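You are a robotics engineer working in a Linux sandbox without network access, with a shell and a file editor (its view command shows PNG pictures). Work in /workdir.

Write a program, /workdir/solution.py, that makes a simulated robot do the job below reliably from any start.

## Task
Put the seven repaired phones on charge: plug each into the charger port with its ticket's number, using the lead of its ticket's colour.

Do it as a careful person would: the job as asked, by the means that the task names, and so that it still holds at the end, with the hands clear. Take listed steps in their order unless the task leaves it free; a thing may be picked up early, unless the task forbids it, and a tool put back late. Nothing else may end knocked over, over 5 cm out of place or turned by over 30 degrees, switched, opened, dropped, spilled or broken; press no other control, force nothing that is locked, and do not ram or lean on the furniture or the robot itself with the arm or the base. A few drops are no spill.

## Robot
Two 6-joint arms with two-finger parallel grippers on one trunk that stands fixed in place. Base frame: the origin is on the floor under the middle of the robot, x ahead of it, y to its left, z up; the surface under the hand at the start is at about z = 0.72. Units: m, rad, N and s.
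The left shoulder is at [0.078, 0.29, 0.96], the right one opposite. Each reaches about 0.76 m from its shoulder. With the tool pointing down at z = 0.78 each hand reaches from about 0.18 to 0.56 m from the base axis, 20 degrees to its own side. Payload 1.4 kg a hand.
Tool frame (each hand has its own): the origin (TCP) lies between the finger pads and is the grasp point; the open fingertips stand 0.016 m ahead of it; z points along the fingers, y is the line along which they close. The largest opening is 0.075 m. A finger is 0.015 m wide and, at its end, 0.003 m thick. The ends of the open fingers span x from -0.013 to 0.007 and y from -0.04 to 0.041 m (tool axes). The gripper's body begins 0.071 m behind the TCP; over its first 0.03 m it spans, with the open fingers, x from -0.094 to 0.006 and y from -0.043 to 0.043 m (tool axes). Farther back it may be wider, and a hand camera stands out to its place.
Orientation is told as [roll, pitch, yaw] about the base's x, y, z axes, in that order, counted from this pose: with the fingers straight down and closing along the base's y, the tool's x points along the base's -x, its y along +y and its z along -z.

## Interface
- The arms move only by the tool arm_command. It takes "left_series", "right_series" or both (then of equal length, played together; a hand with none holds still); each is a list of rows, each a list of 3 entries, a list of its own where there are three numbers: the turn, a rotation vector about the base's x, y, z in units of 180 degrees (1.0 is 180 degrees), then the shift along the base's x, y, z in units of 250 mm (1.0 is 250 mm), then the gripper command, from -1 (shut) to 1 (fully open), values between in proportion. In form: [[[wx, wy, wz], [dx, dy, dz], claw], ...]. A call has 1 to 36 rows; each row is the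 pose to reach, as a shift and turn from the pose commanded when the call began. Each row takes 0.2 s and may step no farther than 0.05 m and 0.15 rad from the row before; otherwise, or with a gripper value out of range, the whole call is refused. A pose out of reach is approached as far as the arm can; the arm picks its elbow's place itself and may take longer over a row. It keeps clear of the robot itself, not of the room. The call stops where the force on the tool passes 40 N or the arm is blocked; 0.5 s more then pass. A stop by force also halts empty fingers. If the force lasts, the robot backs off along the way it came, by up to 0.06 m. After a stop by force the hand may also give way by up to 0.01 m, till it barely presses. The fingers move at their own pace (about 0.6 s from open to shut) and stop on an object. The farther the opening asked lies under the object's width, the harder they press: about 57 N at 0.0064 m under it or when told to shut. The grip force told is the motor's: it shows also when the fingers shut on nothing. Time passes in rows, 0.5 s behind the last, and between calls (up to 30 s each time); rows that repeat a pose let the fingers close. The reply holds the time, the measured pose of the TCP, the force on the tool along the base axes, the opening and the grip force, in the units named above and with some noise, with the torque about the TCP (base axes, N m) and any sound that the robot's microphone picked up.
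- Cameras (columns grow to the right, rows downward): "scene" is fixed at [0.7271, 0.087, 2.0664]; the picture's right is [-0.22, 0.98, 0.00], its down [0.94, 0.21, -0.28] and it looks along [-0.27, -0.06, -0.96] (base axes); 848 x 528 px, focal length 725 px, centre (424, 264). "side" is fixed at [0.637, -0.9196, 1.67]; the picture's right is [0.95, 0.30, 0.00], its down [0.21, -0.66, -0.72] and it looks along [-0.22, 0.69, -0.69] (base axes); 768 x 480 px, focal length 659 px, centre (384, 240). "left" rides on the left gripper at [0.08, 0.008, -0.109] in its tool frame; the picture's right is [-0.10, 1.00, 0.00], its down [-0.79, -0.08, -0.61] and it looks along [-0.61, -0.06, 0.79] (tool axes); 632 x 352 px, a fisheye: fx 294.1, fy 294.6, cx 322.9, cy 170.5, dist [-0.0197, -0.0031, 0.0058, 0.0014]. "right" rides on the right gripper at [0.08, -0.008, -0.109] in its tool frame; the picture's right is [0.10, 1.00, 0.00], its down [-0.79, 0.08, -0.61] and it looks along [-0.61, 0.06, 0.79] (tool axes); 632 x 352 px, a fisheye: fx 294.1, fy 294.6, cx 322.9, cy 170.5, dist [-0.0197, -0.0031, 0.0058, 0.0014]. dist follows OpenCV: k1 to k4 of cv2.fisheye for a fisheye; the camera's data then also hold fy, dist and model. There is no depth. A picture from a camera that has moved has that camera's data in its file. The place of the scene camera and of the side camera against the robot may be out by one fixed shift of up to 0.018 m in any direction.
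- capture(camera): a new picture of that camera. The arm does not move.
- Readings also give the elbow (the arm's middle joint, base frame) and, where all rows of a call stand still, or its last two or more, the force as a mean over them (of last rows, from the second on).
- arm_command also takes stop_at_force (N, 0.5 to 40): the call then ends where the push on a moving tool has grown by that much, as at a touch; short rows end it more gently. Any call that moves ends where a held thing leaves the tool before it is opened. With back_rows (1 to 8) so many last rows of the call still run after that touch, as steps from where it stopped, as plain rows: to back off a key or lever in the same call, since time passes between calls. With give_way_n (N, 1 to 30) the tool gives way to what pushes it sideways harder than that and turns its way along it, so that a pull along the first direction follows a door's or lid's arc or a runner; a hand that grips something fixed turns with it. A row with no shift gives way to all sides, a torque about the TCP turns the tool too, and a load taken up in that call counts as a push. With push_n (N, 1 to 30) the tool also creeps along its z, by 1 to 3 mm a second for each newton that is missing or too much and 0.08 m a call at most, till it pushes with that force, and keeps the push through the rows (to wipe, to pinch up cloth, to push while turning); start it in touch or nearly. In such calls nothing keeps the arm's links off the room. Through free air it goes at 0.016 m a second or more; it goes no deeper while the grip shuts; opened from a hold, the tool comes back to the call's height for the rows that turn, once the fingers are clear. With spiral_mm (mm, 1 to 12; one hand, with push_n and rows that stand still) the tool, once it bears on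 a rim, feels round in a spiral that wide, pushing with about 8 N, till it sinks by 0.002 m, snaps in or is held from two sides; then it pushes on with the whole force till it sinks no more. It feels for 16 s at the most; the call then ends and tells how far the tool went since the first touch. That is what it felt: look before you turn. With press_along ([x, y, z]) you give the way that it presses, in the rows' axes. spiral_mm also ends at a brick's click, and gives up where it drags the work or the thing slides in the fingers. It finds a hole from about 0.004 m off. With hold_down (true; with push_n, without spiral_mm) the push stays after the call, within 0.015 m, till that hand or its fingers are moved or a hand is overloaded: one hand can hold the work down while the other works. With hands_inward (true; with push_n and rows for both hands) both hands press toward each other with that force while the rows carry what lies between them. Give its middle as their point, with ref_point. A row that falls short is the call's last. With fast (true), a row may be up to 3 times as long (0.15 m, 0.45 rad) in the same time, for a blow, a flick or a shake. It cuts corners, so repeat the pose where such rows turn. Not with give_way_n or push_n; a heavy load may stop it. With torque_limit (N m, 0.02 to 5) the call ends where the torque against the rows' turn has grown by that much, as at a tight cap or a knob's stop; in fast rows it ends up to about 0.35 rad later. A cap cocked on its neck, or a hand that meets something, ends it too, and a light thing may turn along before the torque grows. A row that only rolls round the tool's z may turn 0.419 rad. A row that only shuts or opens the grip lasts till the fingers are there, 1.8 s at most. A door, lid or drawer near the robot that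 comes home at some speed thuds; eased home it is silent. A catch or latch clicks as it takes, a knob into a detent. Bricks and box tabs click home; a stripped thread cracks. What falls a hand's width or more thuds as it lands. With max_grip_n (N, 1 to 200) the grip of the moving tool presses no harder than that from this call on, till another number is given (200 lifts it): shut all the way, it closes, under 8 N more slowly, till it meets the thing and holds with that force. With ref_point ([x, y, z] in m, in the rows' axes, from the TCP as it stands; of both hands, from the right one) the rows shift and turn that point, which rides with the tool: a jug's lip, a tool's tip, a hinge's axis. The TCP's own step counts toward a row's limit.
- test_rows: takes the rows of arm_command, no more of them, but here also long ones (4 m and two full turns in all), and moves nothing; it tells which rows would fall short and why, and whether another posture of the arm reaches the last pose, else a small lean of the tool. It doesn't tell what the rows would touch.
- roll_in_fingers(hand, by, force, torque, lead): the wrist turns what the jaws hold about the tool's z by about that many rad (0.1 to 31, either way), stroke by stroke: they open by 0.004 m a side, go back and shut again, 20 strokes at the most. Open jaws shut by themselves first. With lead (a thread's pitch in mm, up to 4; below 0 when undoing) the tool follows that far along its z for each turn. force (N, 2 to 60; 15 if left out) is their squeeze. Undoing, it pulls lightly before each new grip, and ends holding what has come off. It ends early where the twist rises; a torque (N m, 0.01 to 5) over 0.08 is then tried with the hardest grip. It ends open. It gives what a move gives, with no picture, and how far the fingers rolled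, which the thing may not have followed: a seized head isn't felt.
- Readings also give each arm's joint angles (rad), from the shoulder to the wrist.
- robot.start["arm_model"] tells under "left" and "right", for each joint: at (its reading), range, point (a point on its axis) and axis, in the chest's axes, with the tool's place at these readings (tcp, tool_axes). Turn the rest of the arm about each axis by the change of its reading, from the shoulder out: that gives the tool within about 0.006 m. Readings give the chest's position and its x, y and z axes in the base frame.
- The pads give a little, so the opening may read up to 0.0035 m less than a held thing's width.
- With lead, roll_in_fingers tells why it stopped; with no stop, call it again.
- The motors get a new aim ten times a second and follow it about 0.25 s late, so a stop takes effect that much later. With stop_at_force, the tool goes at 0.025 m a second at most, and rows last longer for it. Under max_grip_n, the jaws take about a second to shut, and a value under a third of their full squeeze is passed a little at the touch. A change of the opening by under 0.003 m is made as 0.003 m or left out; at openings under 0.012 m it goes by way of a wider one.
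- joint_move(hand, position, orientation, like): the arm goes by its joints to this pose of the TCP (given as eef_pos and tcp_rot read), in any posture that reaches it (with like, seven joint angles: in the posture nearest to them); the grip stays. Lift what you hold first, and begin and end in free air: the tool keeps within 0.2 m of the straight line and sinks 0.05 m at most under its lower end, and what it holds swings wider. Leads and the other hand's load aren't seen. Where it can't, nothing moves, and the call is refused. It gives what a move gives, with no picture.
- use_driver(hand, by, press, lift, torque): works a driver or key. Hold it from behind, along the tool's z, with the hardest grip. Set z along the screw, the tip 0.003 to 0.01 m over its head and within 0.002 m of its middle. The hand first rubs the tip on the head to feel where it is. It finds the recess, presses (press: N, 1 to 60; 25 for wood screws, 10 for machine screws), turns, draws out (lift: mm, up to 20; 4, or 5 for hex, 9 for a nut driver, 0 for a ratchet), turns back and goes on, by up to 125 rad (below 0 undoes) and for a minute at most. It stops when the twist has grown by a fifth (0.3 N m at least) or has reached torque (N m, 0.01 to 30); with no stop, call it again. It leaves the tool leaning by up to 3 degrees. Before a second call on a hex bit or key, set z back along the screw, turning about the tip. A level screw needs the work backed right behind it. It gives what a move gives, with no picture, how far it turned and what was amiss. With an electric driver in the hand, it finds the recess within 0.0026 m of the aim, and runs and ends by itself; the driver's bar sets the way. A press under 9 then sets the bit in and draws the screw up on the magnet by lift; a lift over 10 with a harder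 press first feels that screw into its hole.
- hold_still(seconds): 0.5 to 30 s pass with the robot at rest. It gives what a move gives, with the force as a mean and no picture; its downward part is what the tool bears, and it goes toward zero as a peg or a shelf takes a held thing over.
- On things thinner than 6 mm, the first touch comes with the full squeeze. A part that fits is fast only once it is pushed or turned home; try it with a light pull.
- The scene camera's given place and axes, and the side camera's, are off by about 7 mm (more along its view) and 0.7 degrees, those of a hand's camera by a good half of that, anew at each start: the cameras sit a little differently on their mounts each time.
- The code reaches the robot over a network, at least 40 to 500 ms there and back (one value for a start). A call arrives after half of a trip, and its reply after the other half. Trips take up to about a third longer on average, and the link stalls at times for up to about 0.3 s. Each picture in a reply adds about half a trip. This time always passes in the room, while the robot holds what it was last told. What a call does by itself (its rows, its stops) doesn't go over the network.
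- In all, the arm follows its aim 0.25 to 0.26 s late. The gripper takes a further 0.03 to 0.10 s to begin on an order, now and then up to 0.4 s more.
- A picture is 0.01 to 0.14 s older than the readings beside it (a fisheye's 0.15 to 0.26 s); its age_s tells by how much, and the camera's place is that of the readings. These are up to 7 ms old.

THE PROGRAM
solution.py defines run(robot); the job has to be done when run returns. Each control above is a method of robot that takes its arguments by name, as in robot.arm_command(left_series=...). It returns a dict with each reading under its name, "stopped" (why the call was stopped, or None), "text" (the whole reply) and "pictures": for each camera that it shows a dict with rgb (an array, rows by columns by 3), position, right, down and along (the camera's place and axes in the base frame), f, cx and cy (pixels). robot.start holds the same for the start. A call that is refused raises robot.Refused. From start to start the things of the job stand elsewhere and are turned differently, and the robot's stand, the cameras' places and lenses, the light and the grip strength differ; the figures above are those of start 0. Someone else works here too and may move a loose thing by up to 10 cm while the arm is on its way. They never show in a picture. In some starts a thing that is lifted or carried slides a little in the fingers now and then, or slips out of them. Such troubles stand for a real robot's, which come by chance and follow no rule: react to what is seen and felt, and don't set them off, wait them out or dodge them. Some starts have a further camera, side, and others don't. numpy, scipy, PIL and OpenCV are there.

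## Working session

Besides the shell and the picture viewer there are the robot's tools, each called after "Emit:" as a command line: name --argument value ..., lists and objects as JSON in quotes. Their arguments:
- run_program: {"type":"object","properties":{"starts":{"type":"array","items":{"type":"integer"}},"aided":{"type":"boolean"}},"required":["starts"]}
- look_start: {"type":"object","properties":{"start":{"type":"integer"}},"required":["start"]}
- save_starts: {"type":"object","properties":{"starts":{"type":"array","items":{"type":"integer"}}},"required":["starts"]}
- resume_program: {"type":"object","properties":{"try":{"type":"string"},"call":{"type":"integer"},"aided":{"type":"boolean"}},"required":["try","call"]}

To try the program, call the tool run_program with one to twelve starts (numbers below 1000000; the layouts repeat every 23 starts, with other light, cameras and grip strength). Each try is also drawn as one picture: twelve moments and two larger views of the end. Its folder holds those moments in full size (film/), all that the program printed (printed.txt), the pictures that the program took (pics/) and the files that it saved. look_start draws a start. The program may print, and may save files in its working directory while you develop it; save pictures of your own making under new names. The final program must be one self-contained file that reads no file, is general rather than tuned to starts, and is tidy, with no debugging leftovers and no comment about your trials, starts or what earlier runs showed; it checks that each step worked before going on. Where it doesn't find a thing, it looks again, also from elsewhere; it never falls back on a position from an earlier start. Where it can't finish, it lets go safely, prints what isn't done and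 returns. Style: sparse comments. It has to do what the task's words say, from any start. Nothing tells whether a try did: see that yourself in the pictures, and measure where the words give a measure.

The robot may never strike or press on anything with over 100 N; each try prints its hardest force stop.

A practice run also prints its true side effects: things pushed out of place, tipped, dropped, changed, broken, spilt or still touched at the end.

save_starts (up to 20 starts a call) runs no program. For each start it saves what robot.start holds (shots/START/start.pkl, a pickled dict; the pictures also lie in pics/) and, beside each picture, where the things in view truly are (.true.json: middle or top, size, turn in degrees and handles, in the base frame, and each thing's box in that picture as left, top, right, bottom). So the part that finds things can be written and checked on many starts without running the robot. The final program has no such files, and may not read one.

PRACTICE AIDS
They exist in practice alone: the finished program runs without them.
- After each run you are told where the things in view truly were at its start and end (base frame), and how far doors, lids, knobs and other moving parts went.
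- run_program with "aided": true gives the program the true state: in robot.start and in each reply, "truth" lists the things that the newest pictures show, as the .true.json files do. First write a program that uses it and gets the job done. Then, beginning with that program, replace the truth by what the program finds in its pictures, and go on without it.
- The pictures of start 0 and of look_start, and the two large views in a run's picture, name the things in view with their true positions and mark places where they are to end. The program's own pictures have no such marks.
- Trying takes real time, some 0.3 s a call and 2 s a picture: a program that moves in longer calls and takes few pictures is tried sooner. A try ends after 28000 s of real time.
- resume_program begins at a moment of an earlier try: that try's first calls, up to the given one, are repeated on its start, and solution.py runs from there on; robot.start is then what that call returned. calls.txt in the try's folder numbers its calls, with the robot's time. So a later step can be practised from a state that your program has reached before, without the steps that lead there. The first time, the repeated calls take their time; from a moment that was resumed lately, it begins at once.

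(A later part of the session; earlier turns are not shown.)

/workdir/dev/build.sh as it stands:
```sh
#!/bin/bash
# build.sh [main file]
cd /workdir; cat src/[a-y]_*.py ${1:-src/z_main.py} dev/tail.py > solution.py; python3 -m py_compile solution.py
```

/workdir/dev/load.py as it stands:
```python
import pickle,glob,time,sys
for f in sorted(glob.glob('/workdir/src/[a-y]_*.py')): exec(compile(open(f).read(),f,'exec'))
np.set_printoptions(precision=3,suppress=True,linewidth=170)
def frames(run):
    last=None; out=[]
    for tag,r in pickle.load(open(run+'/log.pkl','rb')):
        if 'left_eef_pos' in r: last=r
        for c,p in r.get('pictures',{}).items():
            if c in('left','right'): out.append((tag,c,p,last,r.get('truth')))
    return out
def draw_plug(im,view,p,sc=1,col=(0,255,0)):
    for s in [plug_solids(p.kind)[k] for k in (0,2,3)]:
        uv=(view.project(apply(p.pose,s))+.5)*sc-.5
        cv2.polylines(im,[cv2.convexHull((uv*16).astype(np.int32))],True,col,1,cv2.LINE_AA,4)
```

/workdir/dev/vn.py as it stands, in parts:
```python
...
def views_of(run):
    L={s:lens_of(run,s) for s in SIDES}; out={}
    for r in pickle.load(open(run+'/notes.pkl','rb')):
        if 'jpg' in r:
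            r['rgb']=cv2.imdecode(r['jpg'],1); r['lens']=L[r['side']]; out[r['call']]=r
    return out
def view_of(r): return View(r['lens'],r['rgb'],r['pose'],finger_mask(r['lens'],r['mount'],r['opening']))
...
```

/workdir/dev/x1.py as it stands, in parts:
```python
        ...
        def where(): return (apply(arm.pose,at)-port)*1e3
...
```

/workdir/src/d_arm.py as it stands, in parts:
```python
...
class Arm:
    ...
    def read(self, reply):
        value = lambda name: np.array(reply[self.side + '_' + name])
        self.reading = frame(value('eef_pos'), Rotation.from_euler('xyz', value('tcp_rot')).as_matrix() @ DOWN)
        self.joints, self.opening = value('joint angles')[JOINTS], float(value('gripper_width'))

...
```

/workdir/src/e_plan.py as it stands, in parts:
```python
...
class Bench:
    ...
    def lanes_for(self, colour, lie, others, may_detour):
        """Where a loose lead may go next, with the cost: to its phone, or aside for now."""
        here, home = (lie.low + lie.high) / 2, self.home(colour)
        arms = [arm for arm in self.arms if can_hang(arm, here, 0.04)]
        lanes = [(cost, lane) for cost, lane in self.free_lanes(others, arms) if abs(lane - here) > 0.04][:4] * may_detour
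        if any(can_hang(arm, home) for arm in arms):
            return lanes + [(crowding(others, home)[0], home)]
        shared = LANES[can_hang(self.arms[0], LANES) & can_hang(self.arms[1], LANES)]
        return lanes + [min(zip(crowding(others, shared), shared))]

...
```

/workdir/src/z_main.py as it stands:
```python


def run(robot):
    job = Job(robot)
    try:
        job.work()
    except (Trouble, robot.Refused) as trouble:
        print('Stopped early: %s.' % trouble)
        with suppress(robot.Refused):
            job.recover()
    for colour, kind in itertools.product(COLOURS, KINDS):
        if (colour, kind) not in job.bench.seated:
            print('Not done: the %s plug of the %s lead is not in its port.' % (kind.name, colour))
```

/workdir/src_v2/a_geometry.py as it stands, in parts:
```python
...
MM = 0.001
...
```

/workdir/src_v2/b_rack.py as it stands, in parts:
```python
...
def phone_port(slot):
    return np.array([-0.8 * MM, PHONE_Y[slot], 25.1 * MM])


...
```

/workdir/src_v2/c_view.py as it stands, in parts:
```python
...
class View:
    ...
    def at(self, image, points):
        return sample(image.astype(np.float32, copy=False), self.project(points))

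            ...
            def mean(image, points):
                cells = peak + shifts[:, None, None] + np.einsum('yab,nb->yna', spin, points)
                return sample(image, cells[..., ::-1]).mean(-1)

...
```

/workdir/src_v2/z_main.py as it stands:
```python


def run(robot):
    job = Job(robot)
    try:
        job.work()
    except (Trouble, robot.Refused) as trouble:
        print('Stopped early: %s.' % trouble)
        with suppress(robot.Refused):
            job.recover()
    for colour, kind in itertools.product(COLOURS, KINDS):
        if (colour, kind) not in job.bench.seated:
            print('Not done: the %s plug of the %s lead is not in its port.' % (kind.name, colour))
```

```bash
cd /workdir; python3 - <<'E'
def sub(f,a,b):
    s=open(f).read(); assert s.count(a)==1,(f,a,s.count(a)); open(f,'w').write(s.replace(a,b))
sub('src/e_plan.py',"[:4] * may_detour","[:4 * may_detour]")
E
dev/build.sh; python3 dev/sm.py runs/021_*; cat runs/021_start6/notes.txt | tail -25 | cut -c1-200; ls runs/021_start6 runs/021_start6/film
```

```text
# runs/021_start0 | 18 W@-40 nr>-8,-42 END 36
# runs/021_start1 | 18 P@-40 nr>-8,-42 END 36
# runs/021_start2 | 18 B@24 nl>-5,22 END 36
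# runs/021_start6 | 18 B@26 nl>-11,24 END 36
21 plug blue narrow [-71.5 281.4]mm -35.82 0.01368 1 2
23 look left 167 0.852 [ 0.4  -2.23  1.11  1.13  0.16 -0.38]
23 close 0.01852 0.1274 0.9955
23 clutter [-4.2 -2.4]
24 down [-3.08  0.22  1.69 -0.05 -0.83 -0.63]
25 width 0.0111
26 look left 141 0.7747 [-0.9   0.47 -0.84  1.29  0.38  0.65]
26 held -0.1323 5.443 [ 0.3 -0.2  0. ]mm 0.01781 0.8371 True
30 look left 229 0.9124 [ 0.53  0.53 -3.21 -0.19 -0.73 -0.02]
30 put [-115.  238.]mm 0
36 look left 194 0.8981 [ 0.66  2.43 -1.84  0.6  -0.53  0.72]
36 plug green wide [-102.3  181.1]mm 21.58 0.05713 0.9194 2
36 plug green narrow [-85.7 144.1]mm 15.24 0.05182 1 2
36 plug yellow wide [ -52.3 -158.9]mm -16.55 0.01979 0.9813 2
36 plug yellow narrow [ -61.2 -205.8]mm -20.88 0.0413 0.9589 2
36 plug orange wide [-82.   51.6]mm -15.54 0.0267 0.9926 2
36 plug orange narrow [-91.4  12.8]mm -3.045 0.0291 0.9939 2
36 plug red wide [-50.5 385.8]mm 59.08 0.07306 0.9974 2
36 plug red narrow [-56.7 370.5]mm -105.1 0.1774 0.9996 2
36 plug purple wide [ -90.3 -262.5]mm 27.23 0.03674 1 2
36 plug purple narrow [ -75.2 -307.5]mm 24.52 0.03312 0.9752 2
36 plug blue wide [-112.5  213.6]mm -5.196 0.013 0.9842 3
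36 plug blue narrow [-110.   241.1]mm 15.37 0.01414 1 3
36 plug white wide [-114.1  -43.8]mm 9.44 0.07994 0.9911 4
36 plug white narrow [-115.2  -87.9]mm 7.78 0.08283 1 4
runs/021_start6:
calls.txt
film
film.png
notes.pkl
notes.txt
pics
printed.txt
solution.py

runs/021_start6/film:
00_0s.png
01_5s.png
02_12s.png
03_28s.png
04_36s.png
05_44s.png
06_50s.png
07_56s.png
08_65s.png
09_78s.png
10_83s.png
11_84s.png
```

View /workdir/runs/021_start6/film.png

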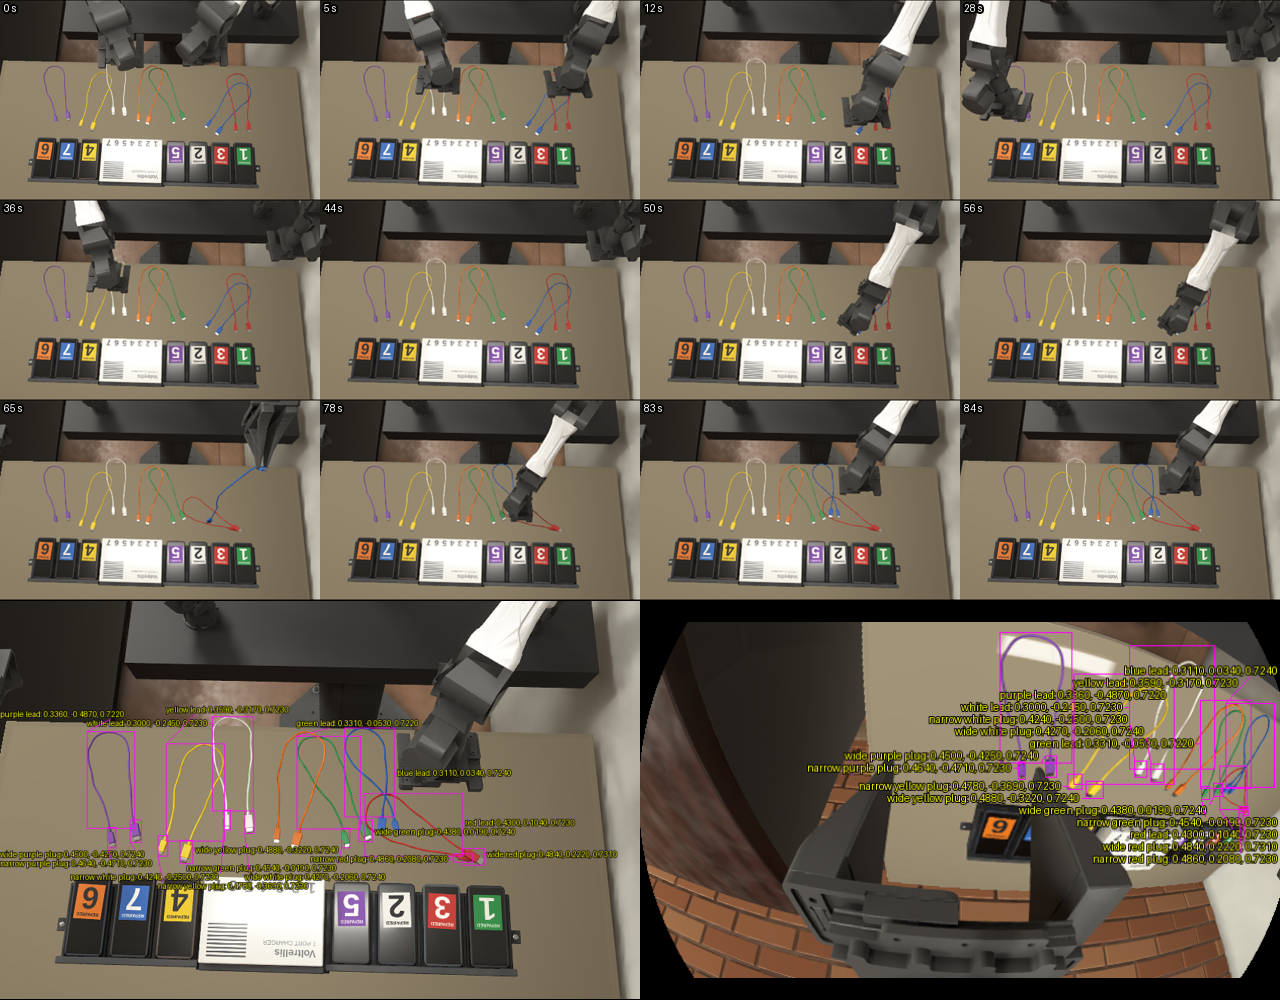

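Emit:
run_program --starts '[0,1,2,6]' --aided true

```text
start 0: the program ran to its end; ended at 2034 s after 750 calls; force stops 0; side effects: charge phone tipped; picture: runs/022_start0/film.png
truly, at the start (base frame, m): green lead middle [0.288, 0.076, 0.723]; wide green plug middle [0.422, 0.114, 0.724], turned -84.0 degrees; narrow green plug middle [0.404, 0.071, 0.723], turned -79.0 degrees; red lead middle [0.22, 0.374, 0.722]; wide red plug middle [0.358, 0.35, 0.724], turned -112.0 degrees; narrow red plug middle [0.318, 0.309, 0.724], turned -98.0 degrees; white lead middle [0.3, -0.048, 0.723]; wide white plug middle [0.419, -0.081, 0.724], turned -115.0 degrees; narrow white plug middle [0.407, -0.126, 0.723], turned -119.0 degrees; purple lead middle [0.265, -0.359, 0.722]; wide purple plug middle [0.383, -0.308, 0.724], turned -77.0 degrees; narrow purple plug middle [0.394, -0.355, 0.723], turned -77.0 degrees; yellow lead middle [0.309, -0.175, 0.722]; wide yellow plug middle [0.438, -0.183, 0.724], turned -104.0 degrees; narrow yellow plug middle [0.426, -0.229, 0.723], turned -104.0 degrees; blue lead middle [0.286, 0.268, 0.723]
truly, at the end (base frame, m): green lead middle [0.318, 0.329, 0.727]; wide green plug middle [0.381, 0.324, 0.724], turned -126.0 degrees; narrow green plug middle [0.479, 0.34, 0.746], turned -90.0 degrees; red lead middle [0.319, 0.221, 0.727]; wide red plug middle [0.371, 0.291, 0.724], turned -77.0 degrees; narrow red plug middle [0.477, 0.257, 0.747], turned -88.0 degrees; white lead middle [0.316, 0.161, 0.729]; wide white plug middle [0.365, 0.134, 0.725], turned -139.0 degrees; narrow white plug middle [0.479, 0.176, 0.746], turned -90.0 degrees; purple lead middle [0.32, 0.075, 0.727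]; wide purple plug middle [0.385, 0.061, 0.724], turned -128.0 degrees; narrow purple plug middle [0.479, 0.094, 0.746], turned -90.0 degrees; yellow lead middle [0.289, -0.167, 0.734]; wide yellow plug middle [0.39, -0.175, 0.737], turned 104.0 degrees; narrow yellow plug middle [0.331, -0.163, 0.732], turned 165.0 degrees; blue lead middle [0.325, -0.312, 0.727]
call cap
real 3144 s

start 1: the program ran to its end; ended at 2228 s after 750 calls; force stops 1, the hardest at 40 N; side effects: charge phone tipped; charge orange lead c is still touched; picture: runs/022_start1/film.png
truly, at the start (base frame, m): green lead middle [0.2, 0.175, 0.722]; wide green plug middle [0.321, 0.22, 0.724], turned -80.0 degrees; narrow green plug middle [0.327, 0.178, 0.724], turned -74.0 degrees; red lead middle [0.153, 0.412, 0.721]; wide red plug middle [0.277, 0.448, 0.724], turned -84.0 degrees; narrow red plug middle [0.281, 0.4, 0.723], turned -84.0 degrees; white lead middle [0.224, -0.042, 0.722]; wide white plug middle [0.351, -0.021, 0.724], turned -91.0 degrees; narrow white plug middle [0.35, -0.069, 0.723], turned -91.0 degrees; purple lead middle [0.186, -0.318, 0.722]; wide purple plug middle [0.284, -0.235, 0.724], turned -61.0 degrees; narrow purple plug middle [0.308, -0.277, 0.723], turned -61.0 degrees; yellow lead middle [0.242, -0.166, 0.722]; wide yellow plug middle [0.371, -0.168, 0.724], turned -102.0 degrees; narrow yellow plug middle [0.361, -0.215, 0.723], turned -102.0 degrees; blue lead middle [0.256, 0.3, 0.722]
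truly, at the end (base frame, m): green lead middle [0.27, 0.406, 0.727]; wide green plug middle [0.33, 0.442, 0.724], turned -96.0 degrees; narrow green plug middle [0.429, 0.44, 0.746], turned -90.0 degrees; red lead middle [0.275, 0.302, 0.726]; wide red plug middle [0.318, 0.366, 0.724], turned -72.0 degrees; narrow red plug middle [0.428, 0.358, 0.746], turned -90.0 degrees; white lead middle [0.267, 0.232, 0.728]; wide white plug middle [0.319, 0.254, 0.725], turned -102.0 degrees; narrow white plug middle [0.429, 0.276, 0.746], turned -90.0 degrees; purple lead middle [0.274, 0.189, 0.727]; wide purple plug middle [0.344, 0.159, 0.724], turned -134.0 degrees; narrow purple plug middle [0.429, 0.194, 0.746], turned -90.0 degrees; yellow lead middle [0.274, -0.142, 0.727]; wide yellow plug middle [0.352, -0.119, 0.724], turned -105.0 degrees; narrow yellow plug middle [0.429, -0.12, 0.746], turned -90.0 degrees; blue lead middle [0.271, -0.231, 0.724]
call cap
real 3435 s

start 2: the program ran to its end; ended at 2018 s after 750 calls; force stops 1, the hardest at 40 N; side effects: charge phone tipped; picture: runs/022_start2/film.png
truly, at the start (base frame, m): green lead middle [0.339, 0.097, 0.723]; wide green plug middle [0.447, 0.168, 0.724], turned -68.0 degrees; narrow green plug middle [0.465, 0.123, 0.723], turned -67.0 degrees; red lead middle [0.317, 0.309, 0.722]; wide red plug middle [0.421, 0.385, 0.724], turned -65.0 degrees; narrow red plug middle [0.442, 0.342, 0.723], turned -66.0 degrees; white lead middle [0.352, -0.051, 0.723]; wide white plug middle [0.472, -0.067, 0.724], turned -110.0 degrees; narrow white plug middle [0.472, -0.116, 0.723], turned -111.0 degrees; purple lead middle [0.373, -0.338, 0.722]; wide purple plug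 middle [0.49, -0.284, 0.724], turned -76.0 degrees; narrow purple plug middle [0.502, -0.331, 0.723], turned -76.0 degrees; yellow lead middle [0.368, -0.213, 0.722]; wide yellow plug middle [0.488, -0.166, 0.724], turned -79.0 degrees; narrow yellow plug middle [0.497, -0.214, 0.723], turned -80.0 degrees; blue lead middle [0.323, 0.277, 0.723]
truly, at the end (base frame, m): green lead middle [0.374, 0.396, 0.727]; wide green plug middle [0.425, 0.349, 0.724], turned -152.0 degrees; narrow green plug middle [0.529, 0.39, 0.746], turned -90.0 degrees; red lead middle [0.369, 0.294, 0.727]; wide red plug middle [0.439, 0.301, 0.724], turned -116.0 degrees; narrow red plug middle [0.529, 0.308, 0.746], turned -90.0 degrees; white lead middle [0.407, 0.136, 0.735]; wide white plug middle [0.529, 0.043, 0.753], turned 90.0 degrees; narrow white plug middle [0.529, 0.226, 0.746], turned 90.0 degrees; purple lead middle [0.43, 0.052, 0.735]; wide purple plug middle [0.529, -0.041, 0.753], turned -90.0 degrees; narrow purple plug middle [0.528, 0.145, 0.746], turned -90.0 degrees; yellow lead middle [0.421, -0.091, 0.735]; wide yellow plug middle [0.529, -0.013, 0.753], turned -90.0 degrees; narrow yellow plug middle [0.529, -0.17, 0.746], turned -90.0 degrees; blue lead middle [0.322, -0.207, 0.734]
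call cap
real 2811 s

start 6: the program ran to its end; ended at 1860 s after 750 calls; force stops 1, the hardest at 40 N; side effects: charge phone tipped; charge purple lead a is still touched; picture: runs/022_start6/film.png
truly, at the start (base frame, m): green lead middle [0.331, -0.053, 0.722]; wide green plug middle [0.438, 0.018, 0.724], turned -65.0 degrees; narrow green plug middle [0.454, -0.019, 0.723], turned -73.0 degrees; red lead middle [0.351, 0.241, 0.723]; wide red plug middle [0.475, 0.271, 0.724], turned -89.0 degrees; narrow red plug middle [0.481, 0.222, 0.724], turned -90.0 degrees; white lead middle [0.3, -0.245, 0.723]; wide white plug middle [0.427, -0.206, 0.724], turned -81.0 degrees; narrow white plug middle [0.424, -0.25, 0.723], turned -84.0 degrees; purple lead middle [0.336, -0.487, 0.722]; wide purple plug middle [0.45, -0.425, 0.724], turned -72.0 degrees; narrow purple plug middle [0.464, -0.471, 0.723], turned -72.0 degrees; yellow lead middle [0.359, -0.317, 0.723]; wide yellow plug middle [0.488, -0.322, 0.724], turned -104.0 degrees; narrow yellow plug middle [0.478, -0.369, 0.723], turned -104.0 degrees; blue lead middle [0.38, 0.216, 0.724]
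truly, at the end (base frame, m): green lead middle [0.37, 0.233, 0.729]; wide green plug middle [0.434, 0.215, 0.724], turned -133.0 degrees; narrow green plug middle [0.528, 0.24, 0.747], turned -90.0 degrees; red lead middle [0.378, 0.165, 0.728]; wide red plug middle [0.441, 0.11, 0.724], turned -140.0 degrees; narrow red plug middle [0.529, 0.158, 0.746], turned -90.0 degrees; white lead middle [0.373, 0.06, 0.726]; wide white plug middle [0.445, 0.083, 0.724], turned -110.0 degrees; narrow white plug middle [0.529, 0.076, 0.746], turned -90.0 degrees; purple lead middle [0.345, 0.076, 0.727]; wide purple plug middle [0.485, 0.039, 0.724], turned -96.0 degrees; narrow purple plug middle [0.41, 0.051, 0.725], turned 138.0 degrees; yellow lead middle [0.424, -0.24, 0.733]; wide yellow plug middle [0.528, -0.163, 0.752], turned 90.0 degrees; narrow yellow plug middle [0.528, -0.32, 0.746], turned 90.0 degrees; blue lead middle [0.371, -0.404, 0.729]
call cap
real 2671 s
```

```bash
cd /workdir; python3 dev/sm.py runs/022_*; grep -l -i tipped runs/*/printed.txt | head; grep -ho '"name": "[^"]*"' start0/pics/*.true.json shots/0/pics/*.true.json 2>/dev/null | sort | uniq -c
```

```text
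# runs/022_start0 | 18 W@-40 nr>-8,-42 | 36 Y@-14 nr.+ | 56 G@21 nl>-8,19 | 74 P@-7 nr>-8,-9 | 93 O@-30 nrL12>-8,-32 | 111 B@4 nl>-8,2 | 130 R@42 nl>-8,40 | 147 R@42 nl>-8,40 | 164 R@34 nl.(STOP182 stopped in row 12) | 187 G@42 nl.+ | 208 W@14 nr>-8,12 | 227 W@26 nl.+ | 252 O@-40 nr>-8,-42 | 270 B@-29 nr>-8,-31 | 289 P@4 nr>-8,2 | 307 P@18 nl.+ | 327 B@-22 nr..+ | 349 O@-30 nr.+ | 368 Y wr!WAY | 374 Y wr!WAY | 380 Y 380:UNPLUG-Yn.(STOP394 stopped in row 11)!JAM>-8,-16 | 401 Y@-14 nr!REACH | 405 Y@-14 wr>-8,-11 | 424 Y@-14 nr nr nr nr!UNCLEAR | 448 Y@-14 wr!ALONE | 456 Y@-14 458:CABLE-Yn>-8,-16 | 472 Y@-14 nrL-10<pop>>-8,-17 | 491 Y@-14 nr>-8,-16 | 510 Y@-14 nr.........!SLID>-8,-16 | 577 Y@-14 wr wrL12>-8,-11 | 596 Y@-14 nr.........!SLID>-8,-16 | 663 Y@-14 wr!WAY | 669 Y@-14 671:CABLE-Yn!CALONE | 677 Y@-14 nrx!ALONE | 686 Y@-14 wrx>-8,-11 | 703 Y@-14!REACH | 705 Y@-14 wr>-8,-11 | 722 Y@-14!REACH | 724 Y@-14 wr>-8,-11 | 741 Y@-14!REACH | 743 Y@-14 wr wr END 749
# runs/022_start1 | 18 P@-40 nr>-8,-42 | 36 O@-34 nr>-8,-36 | 55 B@1 nl>-8,-1 | 73 R@34 nlL-10>-8,30 | 91 R@34 nl nl nl nl!UNCLEAR | 113 Y@-14 nr.+ | 134 R@34 nl nl nl nl!NOTFOUND | 163 O@-30 nr.........!SLID>-8,-32 | 222 G@42 nl>-8,40 | 241 G@42 nl.+ | 261 O@-30 nr nr........(STOP317 stopped in row 14)!JAM>-8,-32 | 324 R@34 nl nl nl nl!UNCLEAR | 361 B@-22 nr.+ | 383 R@34 nl nl nl nl!UNCLEAR | 406 O@-30 nrL12 nr!REACH | 425 P@8 nr>-8,6 | 443 R@34 nl nl nl nl!UNCLEAR | 466 P@18 nl.+ | 486 R@34 nl nl nl nl!UNCLEAR | 512 O@-30 nrL12 nr!REACH | 519 R@34 wl>-5,36 | 537 R@34 nl.+ | 555 W@26 nl.+ | 577 O@-30 nr nr!REACH | 583 O@-30 wr!WAY | 589 O@-30 591:CABLE-On>-8,-33(STOP604 None ["right hand out) | 605 O@-30 nr!ALONE | 613 O@-30 wr>-8,-28 | 633 O@-30 nr.........(STOP691 stopped in row 13)!JAM>-8,-32 | 698 O@-30 wr wr!WAY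 | 706 O@-30 708:CABLE-On!CALONE | 714 O@-30 nrx nrbx nrx.... END 750
# runs/022_start2 | 18 B@24 nl>-5,22 | 36 R@34 nl.+ | 56 P@-40 nr>-8,-42 | 75 O@-30 nr.+ | 96 G@42 nl.+ | 118 B@13 nl>-8,11 | 136 W@26 nl.+ | 158 Y@-14 nr.+ | 176 B@-22 nr.+ | 196 P@4 nr>-8,2 | 212 P@18 nl.+ | 232 Y wr wr.+ | 252 P wl wl.+ | 273 B wr wr!WAY | 282 B wr!WAY | 288 B 288:UNPLUG-Bn.(STOP302 stopped in row 11)!JAM>-8,-24 | 309 B@-22 nr.(STOP327 stopped in row 11)!JAM>-8,-25 | 334 B@-22 wr wr>-8,-19 | 354 B@-22 nr.(STOP371 stopped in row 11)!JAM>-8,-24 | 378 B@-22 wr wr>-8,-19(STOP394 stopped in row 1) | 397 B@-22 nr>-8,-24 | 414 B@-22 nr<pop>!SLID>-8,-25 | 432 B@-22 wr wr>-8,-19 | 451 B@-22 nr>-8,-24 | 468 B@-22 nr nr!SLID>-8,-25 | 489 B@-22 wr wr>-8,-19 | 508 B@-22 nr>-8,-24 | 525 B@-22 nr!REACH | 529 B@-22 wr>-8,-19 | 546 B@-22 nr>-8,-24 | 563 B@-22 nr>-8,-24 | 580 B@-22 nr>-8,-24 | 597 B@-22 nr>-8,-24 | 614 B@-22 nr>-8,-24 | 631 W wl.+ | 649 O wr!WAY | 656 O wr!WAY | 662 O 662:UNPLUG-On.(STOP676 stopped in row 11)!JAM>-8,-33 | 683 O@-30 nr.(STOP700 stopped in row 10)!JAM>-8,-32 | 707 O@-30 wr wr>-8,-37 | 726 O@-30 nr nr END 750
# runs/022_start6 | 18 B@26 nl>-11,24 | 36 P@-40 nr>-8,-42 | 55 B@-30 nr nr!WAY | 63 R@34 nl!NOTFOUND | 76 O@-30 nr.+ | 98 W@-2 nr>-7,-4 | 115 W@2 nr>-8,0 | 132 Y@-14 nr.+ | 150 B@-22 nr!WAY | 160 R@34 nl!NOTFOUND | 173 B@-22 wr!WAY | 180 R@34 wl>-8,38 | 198 G@-9 nr>-7,-11 | 218 R@13 nl>-8,11 | 237 B@42 nl>-8,40 | 254 R@21 nl>-8,19 | 271 B@8 nl>-8,6 | 287 R@34 nl.+ | 308 G@20 nr>-8,18 | 327 B@-22 nr.+ | 349 G@42 nl.+ | 369 W@26 nr!the right arm cannot reach there>-8,22 | 390 W@26 wl wl wl wl!UNCLEAR | 405 W@26 407:CABLE-Wn!CALONE | 413 P@6 nr>-8,4 | 430 W@26 nl.+ | 451 P@18 nr.+ | 471 Y wr.+ | 488 P wr wr>-8,19 | 504 P wr.(STOP521 stopped in row 12)!JAM>-8,0 | 528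 P 528:UNPLUG-Pn.(STOP544 stopped in row 10)!JAM>-8,16 | 551 P@18 nl>-8,16 | 568 P@18!REACH | 570 P@18 wl!NOTFOUND | 581 P@18 583:CABLE-Pn!CALONE | 589 P@18 nlbx<pop>>-15,16 | 606 P@18 nlL12!ALONE | 614 P@18 wl>-6,20 | 632 P@18 nr>-8,16 | 651 P@18 nl!NOTFOUND | 662 P@18 wl!ALONE | 670 P@18 672:CABLE-Pn>-10,16 | 686 P@18 nl!ALONE | 694 P@18 wl>-5,20 | 711 P@18 nl nl nl nl!UNCLEAR | 721 P@18 wl>-5,20 | 738 P@18 nl!WAY | 744 P@18 wl END 750
      4 "name": "blue lead"
      4 "name": "green lead"
      4 "name": "narrow green plug"
      4 "name": "narrow purple plug"
      4 "name": "narrow red plug"
      4 "name": "narrow white plug"
      4 "name": "narrow yellow plug"
      4 "name": "purple lead"
      4 "name": "red lead"
      4 "name": "white lead"
      4 "name": "wide green plug"
      4 "name": "wide purple plug"
      4 "name": "wide red plug"
      4 "name": "wide white plug"
      4 "name": "wide yellow plug"
      4 "name": "yellow lead"
```

View /workdir/runs/022_start2/film.png

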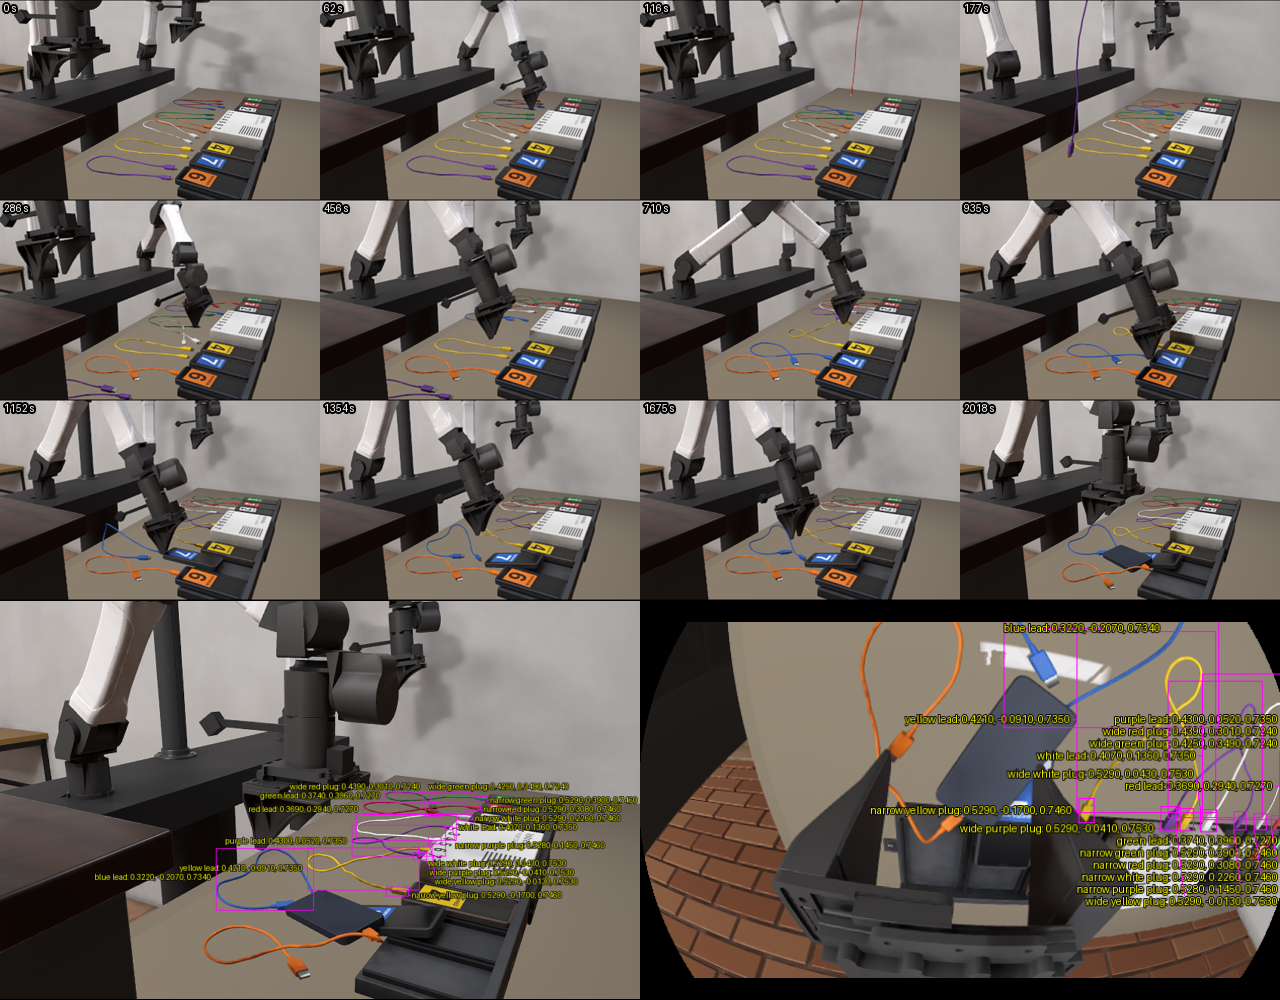

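```bash
cd /workdir; cat dev/x4.py; for s in 0 1 2 6; do echo; grep -E '^[0-9]+ (put|plug)' runs/022_start$s/notes.txt | awk '$1>18 && $1<330' | python3 -c "
import sys,re
L=[l.split(None,2) for l in sys.stdin]
print(len(L))"; done
```

```text
def pitched(x, y, z, yaw, pitch):
    return frame((x, y, z), turn(Z * yaw) @ turn(-Y * np.radians(pitch)))


def aloft(arm, x, y, z, yaw, pitch):
    for ahead in (0, 0.03, 0.06, 0.09):
        for more in (0, 10, -10, 20, -20, 30):
            tool = pitched(x + ahead, y, z, yaw, pitch + more) @ inv(arm.held.pose)
            if arm.can_reach(tool):
                return tool


def run(robot):
    job = Job(robot)
    job.locate_rack(); job.survey()
    def shots(tag, arm, cams=('scene',)):
        for c in cams:
            rep = robot.capture(camera=c)
        held = (arm.pose @ arm.held.pose) if arm.held else np.eye(4)
        note('shot', tag, held[:3, 3], np.degrees(np.arcsin(held[2, 0])))
        _LOG[-1].update(truth=rep.get('truth'), rack=job.calibration.rack, tag=tag, held=held)
    shots('init', job.arms[0])
    for colour, kind in (('purple', NARROW), ('red', NARROW), ('green', NARROW), ('yellow', WIDE), ('white', NARROW)):
        key = colour, kind
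        try:
            plug = None
            for _ in range(3):
                y = job.bench.place(key)[1] + job.calibration.rack[1, 3]
                grip = next(grips(job.arms if y > 0 else job.arms[::-1], job.bench.loose[key]))
                plug = plug or job.pick(key, grip)
            arm = grip.arm
            note('== lead', colour, kind.name, arm.side, grip.lean)
            job.take_up(plug, grip)
            here = arm.pose @ arm.held.pose
            yaw, side = heading(here), 1 if kind is NARROW else -1
            x0, y0 = here[:2, 3]
            x1, y1 = here[:2, 3] - 0.06 * here[:2, 0]
            route = [aloft(arm, x0 + s * (x1 - x0), y0 + s * (y1 - y0), 0.05 + s * 0.43, yaw * (1 - s), 60 * s) for s in np.linspace(0, 1, 7)[1:]]
            arm.move(*(r for r in route if r is not None), ease=6)
            shots('top ' + colour, arm, ('side', 'scene'))
            lane = y0 + side * 0.047
            way = [(0.03, 0, 0.48, 60), (0.03, 0, 0.42, 55)], [(-0.05, 0, 0.33, 45)], [(-0.07, -0.02, 0.22, 25)], [(-0.04, -0.04, 0.11, 8), (0, -0.047, 0.04, 0)]
            for k, part in enumerate(way):
                route = [aloft(arm, -0.09 + dx, lane + side * dy, z, 0, pitch) for dx, dy, z, pitch in part]
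                arm.move(*(r for r in route if r is not None), ease=6, stride=0.02)
                shots('lay%d ' % k + colour, arm, ('side',))
            spot = flat(-0.09, y0, kind.height / 2)
            arm.play([arm.aim_for(spot @ inv(arm.held.pose))], stride=0.008)
            job.bench.loose[key] = arm.held._replace(pose=spot)
            job.let_go(arm, 14 * MM)
            job.look_from(arm, -0.17, y0, 0.17, 10)
            shots('end ' + colour, arm)
        except (Trouble, StopIteration, TypeError) as trouble:
            note('!!', colour, trouble)
            job.recover()

198

131

117

193
```

View /workdir/runs/022_start1/film.png

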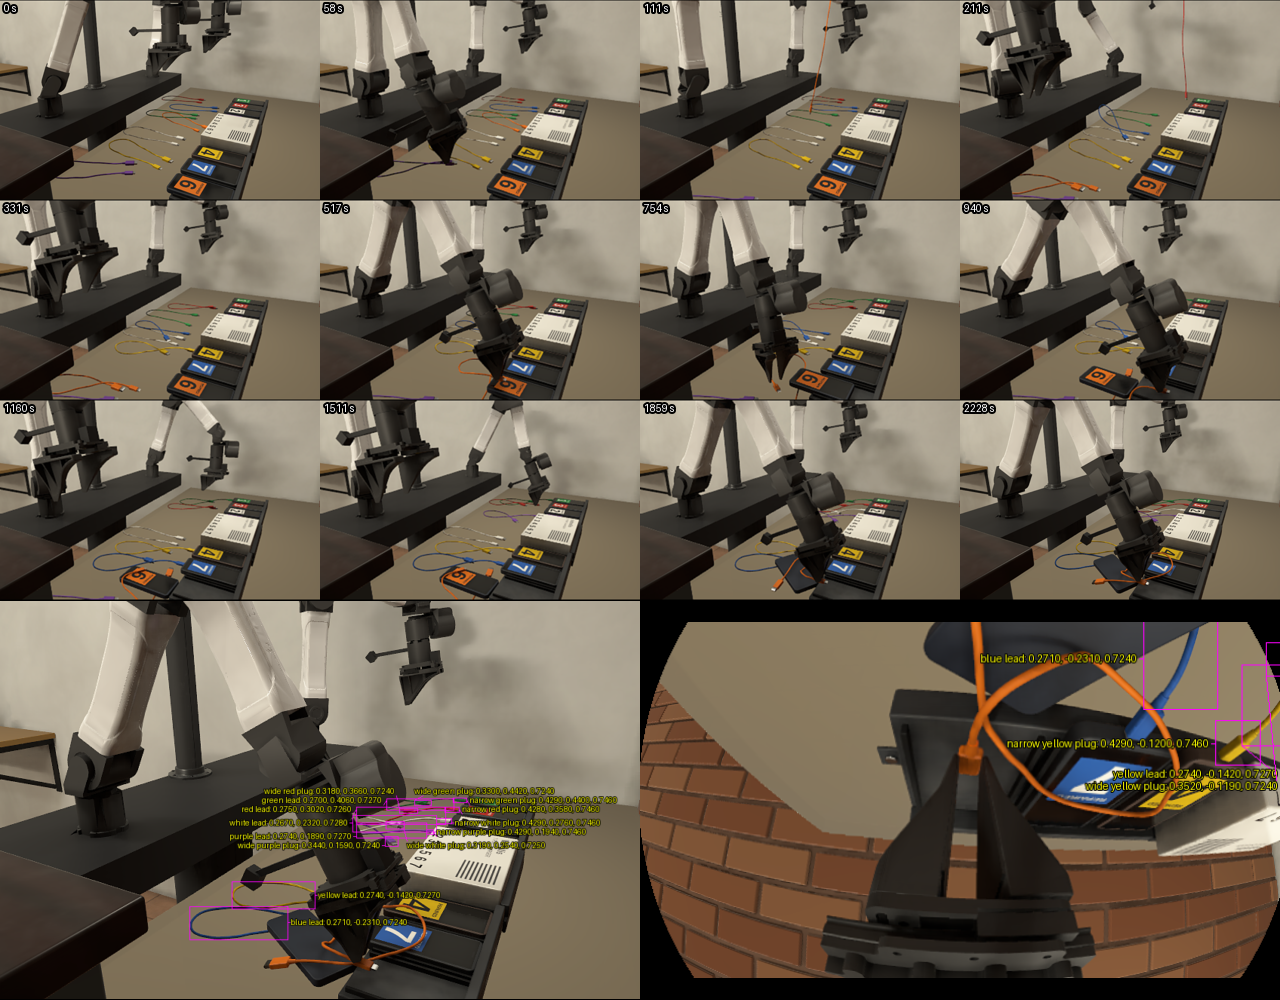

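```bash
cd /workdir; p(){ awk -v a=$2 -v b=$3 '$1>=a && $1<=b' runs/022_start$1/notes.txt | grep -v -E ' (look|plug|clutter) ' | cut -c1-170; echo; }; p 1 163 218; p 0 170 187; p 6 504 545; p 2 288 304
```

```text
163 !! TROUBLE red - it was not found
163 #### turn orange -0.2983 0 [('o', -0.3), ('r', 0.34), ('g', 0.42), ('w', 0.26), ('b', -0.22), ('p', 0.06), ('p', 0.18)]
163 == pick orange narrow right 25 False True
168 close 0.01739 0.1248 0.9978
169 down [-1.83 -4.5  -3.41  1.7  -1.1  -1.7 ]
170 width 0.011
171 held -1.023 3.903 [1.8 0.1 0. ]mm 0.01676 0.8195 True
175 hold 0.0108 [-0.1 -0.  -0.1]mm 0.01238 0.7992 pitch 2.179 0.007254
176 near [-4.3 -0.9  2.3]mm
177 touch [ 4.8 -0.4  2.5]mm
178 try [4.  0.  1.9]mm [ 5.4 -0.4 -0. ]mm [ 0.   0.9 -2.9]mm
179 push 15 [ 5.1 -0.1 -1.3]mm
180 try [4.  0.  1.9]mm [5.  0.9 2.8]mm [ 0.   1.  -0.8]mm
181 push 15 [ 4.8 -0.6  2.2]mm
182 try [4.  0.  1.9]mm [4.9 0.  0.8]mm [ 0.   1.3 -1. ]mm
183 push 15 [ 5.   0.2 -1.3]mm
184 try [4.  0.9 1.9]mm [25.2  1.2 15.3]mm [0.  1.2 1.1]mm
185 push 15 [41.6  0.7 25.4]mm
186 push 18 [59.8 -0.3 37.2]mm
187 push 21 [79.5 -0.9 52.6]mm
188 push 25 [104.8  -0.   67.9]mm
189 try [ 4.  -0.9  1.9]mm [24.7 -1.3 14.1]mm [ 0.   1.9 -1. ]mm
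190 push 15 [40.8  0.4 23. ]mm
191 push 18 [60.7  0.3 35. ]mm
192 push 21 [83.3  1.6 49.2]mm
193 push 25 [108.1   2.5  64.1]mm
194 try [4.  0.  3.4]mm [25.9 -1.2 12.5]mm [ 0.  -0.2 -3.1]mm
195 push 15 [43.3 -2.9 19.4]mm
196 push 18 [64.9 -5.  28.8]mm
197 push 21 [88.1 -6.3 40.2]mm
198 push 25 [112.2  -9.   53.5]mm
199 try [4.  0.  0.4]mm [30.8  1.5 10.3]mm [ 0.   1.9 -5.2]mm
200 push 15 [49.5  1.2 17.2]mm
201 push 18 [69.2  6.1 25.2]mm
202 push 21 [92.5  7.4 35.4]mm
203 push 25 [118.4   7.3  47.9]mm
204 try [4.  1.7 1.9]mm [32.8  0.6 10.3]mm [ 0.  -0.2 -7.3]mm
205 push 15 [50.5  0.5 14.7]mm
206 push 18 [70.9 -1.6 18.6]mm
207 push 21 [95.  -2.5 27.1]mm
208 push 25 [122.7  -6.8  39. ]mm
209 try [ 4.  -1.7  1.9]mm [32.4  0.2 10.7]mm [ 0.   1.9 -9.4]mm
210 push 15 [49.7 -0.2 13.1]mm
211 push 18 [71.7 -0.1 16.9]mm
212 push 21 [93.4 -0.6 21.5]mm
213 push 25 [119.1  -0.3  30.2]mm
215 hold 0.0108 [ 0.3 -0.   0.4]mm 0.07219 0.7903 pitch -28.76 0.06854
215 !! TROUBLE orange - it slid in the fingers
218 put [ -85.  -322.3]mm 0

170 width 0.0111
171 held -0.2572 5.331 [0. 0. 0.]mm 0.1303 0.8362 True
176 hold 0.0108 [ 0.  -0.   0.1]mm 0.1144 0.8092 pitch 9.236 0.01581
177 near [-2.4 -0.3  2. ]mm
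178 touch [ 3.3 -0.3  1.8]mm
179 try [3.3 0.  1.2]mm [ 5.6 -0.1  1.3]mm [ 0.   0.3 -2.3]mm
180 push 15 [ 6.4 -0.1  1.2]mm
181 push 18 [ 7.5 -0.7  1.1]mm
182 STOP left stopped in row 12 (left hand): the arm was blocked; the commanded pose is now the measured one []
182 push 21 [ 6.4 -1.   0.8]mm
187 #### turn green 0.424 0 [('g', 0.42), ('w', 0.14), ('w', 0.26), ('p', 0.11), ('p', 0.18), ('b', -0.03), ('o', -0.4), ('o', -0.3), ('b', -0.22)]
187 == pick green narrow left 25 False True

504 #### turn purple None 1 {}
504 == pick purple wide right 25 False True
508 close 0.1456 0.2165 0.9995
509 down [ 4.1  -6.04  9.63  1.33  1.91  1.  ]
510 width 0.0155
511 held -0.4592 2.187 [3.8 0.3 0. ]mm 0.07122 0.8887 False
514 hold 0.0152 [ 0.9 -0.   1.6]mm 0.09628 0.8129 pitch 6.872 0.04632
515 near [-2.7  1.3  1.2]mm
516 touch [5.  0.8 3. ]mm
517 try [4. 0. 2.]mm [7.  0.2 3.1]mm [ 0.  -1.4 -2.1]mm
518 push 15 [7.1 0.1 2.9]mm
519 push 18 [7.2 0.3 2.9]mm
520 push 21 [7.1 0.4 2.6]mm
521 STOP right stopped in row 12 (right hand): the arm was blocked; the commanded pose is now the measured one []
521 !! TROUBLE purple - it jammed or left the fingers
524 put [-85.    0.3]mm 0
528 #### turn purple None 2 {}
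528 == unplug purple narrow 0
533 width 0.0111
537 hold 0.0107 [0.  0.  0.1]mm 0.009709 0.7978 pitch 1.203 0.00838
538 near [-7.6  0.3  3.6]mm
539 touch [3.7 0.  4.3]mm
540 try [3.7 0.  1.3]mm [ 8.4 -2.4  4.2]mm [ 0.  -0.2 -3.6]mm
541 push 15 [ 8.9 -2.7  4.4]mm
542 push 18 [ 9.1 -2.5  4.2]mm
543 push 21 [ 9.1 -2.4  4.2]mm
544 STOP left stopped in row 10 (left hand): the force on the tool passed its limit at 40 N (the readings are from after the stop); the commanded pose is now the me []
544 !! TROUBLE purple - it jammed or left the fingers

288 #### turn blue None 2 {}
288 == unplug blue narrow 0
292 width 0.0111
296 hold 0.0109 [ 0.3 -0.   0.5]mm 0.01515 0.8405 pitch 3.6 0.00525
297 near [-7.7 -0.   4.2]mm
298 touch [5.4 0.4 6.6]mm
299 try [4. 0. 2.]mm [8.8 1.  3.8]mm [ 0.  -0.1 -3.6]mm
300 push 15 [8.8 0.8 1.4]mm
301 push 18 [9.  1.5 2.3]mm
302 STOP right stopped in row 11 (right hand): the arm was blocked; the commanded pose is now the measured one []
302 !! TROUBLE blue - it jammed or left the fingers
```

```bash
cd /workdir; python3 dev/vn.py v/a.png 4 3 110 80 runs/022_start1 171 175 215 runs/022_start0 176 runs/022_start6 511 514; grep -E '^(171|175|215) look' runs/022_start1/notes.txt; grep -E '^(511|514) look' runs/022_start6/notes.txt; sed -n '176,186p' runs/022_start1/calls.txt | cut -c1-200
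```

```text
171 look right 107 0.9727 [ 2.26 -1.75 -2.07  1.87  1.33  0.91]
175 look right 123 0.9685 [ 1.33 -0.59  2.09  1.39  2.12  0.1 ]
215 look right 108 0.8438 [ 2.04 -0.29 -0.81  1.66  1.08 -0.14]
511 look right 130 0.8125 [-2.45 -2.   -2.14  1.61 -0.1  -1.36]
514 look right 250 0.8418 [ 0.67 -4.96  2.14 -1.27  0.39 -0.67]
176 416.8 s arm_command
177 418.7 s arm_command
178 425.3 s arm_command
179 429.7 s arm_command
180 436.2 s arm_command
181 440.5 s arm_command
182 447.1 s arm_command
183 451.4 s arm_command
184 458.0 s arm_command
185 462.5 s arm_command
186 467.0 s arm_command
```

View /workdir/v/a.png

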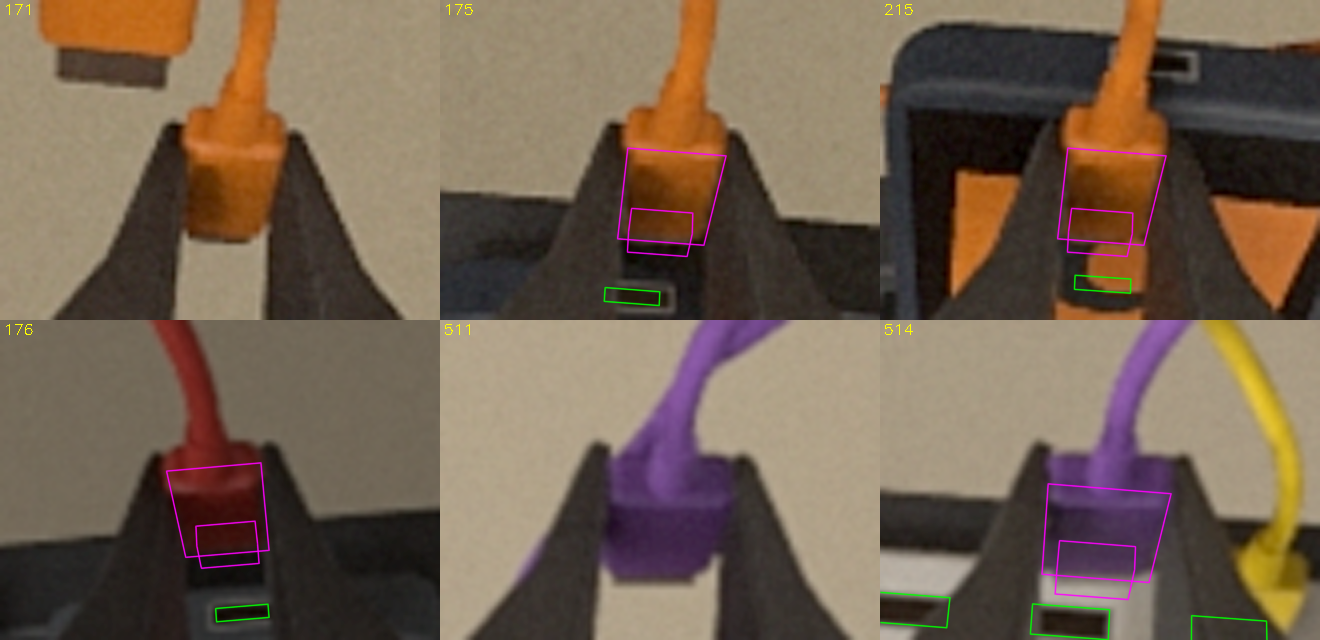

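```bash
cd /workdir; cat dev/load.py; cat > dev/so.py <<'E'
# socket offsets in every view that shows them well
import sys
exec(open('/workdir/dev/vn.py').read().split("if __name__")[0])
def socket(view,slot):
    port=phone_port(slot); g=np.log(view.rgb.max(2).astype(np.float32)+10)
    y,z=np.meshgrid(np.arange(-6,6.01,.4),np.arange(-2.6,2.61,.4))
    d=np.maximum(abs(y)-4.3,abs(z)-1.2)
    t=np.where(d<0,-1.,np.where(d<.9,1.,0)); 
    pts=port+MM*np.dstack([0*y,y,z]).reshape(-1,3); t=t.ravel()
    S=np.array([(a,b,0) for a in np.arange(-5,5.01,.25) for b in np.arange(-5,5.01,.25)])*MM
    P=pts[None]+S[:,None]
    v=view.at(g,P); w=view.at(view.open,P)
    n=w.sum(1)+1e-6; vm=(v*w).sum(1)/n; tm=(t*w).sum(1)/n
    c=(w*(v-vm[:,None])*(t-tm[:,None])).sum(1)/np.sqrt((w*(v-vm[:,None])**2).sum(1)*(w*(t-tm[:,None])**2).sum(1)+1e-9)
    k=np.argmax(c*(w.mean(1)>.6)); return S[k]*1e3,c[k],w[k].mean()
if __name__=='__main__':
  for run in sys.argv[1:]:
    V=views_of(run); print(run); out={k:[] for k in range(7)}
    for n,r in V.items():
        if n>420: break
        view=None
        for slot in range(7):
            ray=r['pose'][:3,3]-phone_port(slot)
            if -ray[0]/(ray@ray)>4.2:
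                view=view or view_of(r); s,c,w=socket(view,slot)
                if c>.55: out[slot].append('%d%s:%.1f,%.1f'%(n,'H' if r['held'] else '',s[0],s[1]))
    for k in out: print(' ',k,' '.join(out[k][:6]+['..']+out[k][6:][-4:]))
E
python3 dev/so.py runs/022_start1 runs/022_start0
```

```text
import pickle,glob,time,sys
for f in sorted(glob.glob('/workdir/src/[a-y]_*.py')): exec(compile(open(f).read(),f,'exec'))
np.set_printoptions(precision=3,suppress=True,linewidth=170)
def frames(run):
    last=None; out=[]
    for tag,r in pickle.load(open(run+'/log.pkl','rb')):
        if 'left_eef_pos' in r: last=r
        for c,p in r.get('pictures',{}).items():
            if c in('left','right'): out.append((tag,c,p,last,r.get('truth')))
    return out
def draw_plug(im,view,p,sc=1,col=(0,255,0)):
    for s in [plug_solids(p.kind)[k] for k in (0,2,3)]:
        uv=(view.project(apply(p.pose,s))+.5)*sc-.5
        cv2.polylines(im,[cv2.convexHull((uv*16).astype(np.int32))],True,col,1,cv2.LINE_AA,4)
runs/022_start1
  0 248:1.2,-0.5 252H:0.2,-1.2 ..
  1 ..
  2 ..
  3 43:0.2,-0.5 ..
  4 125H:0.0,0.5 ..
  5 125H:0.2,0.5 268:0.2,-0.2 271:0.2,0.0 ..
  6 175H:0.2,1.5 ..
runs/022_start0
  0 154:0.0,-0.5 199H:0.2,-0.2 ..
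  1 119:0.0,0.2 171:0.8,0.0 176H:0.0,-0.2 ..
  2 242H:0.2,-0.8 ..
  3 320H:0.2,-0.2 ..
  4 47H:0.2,0.2 ..
  5 47H:0.2,0.2 339H:0.5,0.2 ..
  6 339H:0.5,0.2 361H:0.2,1.0 ..
```

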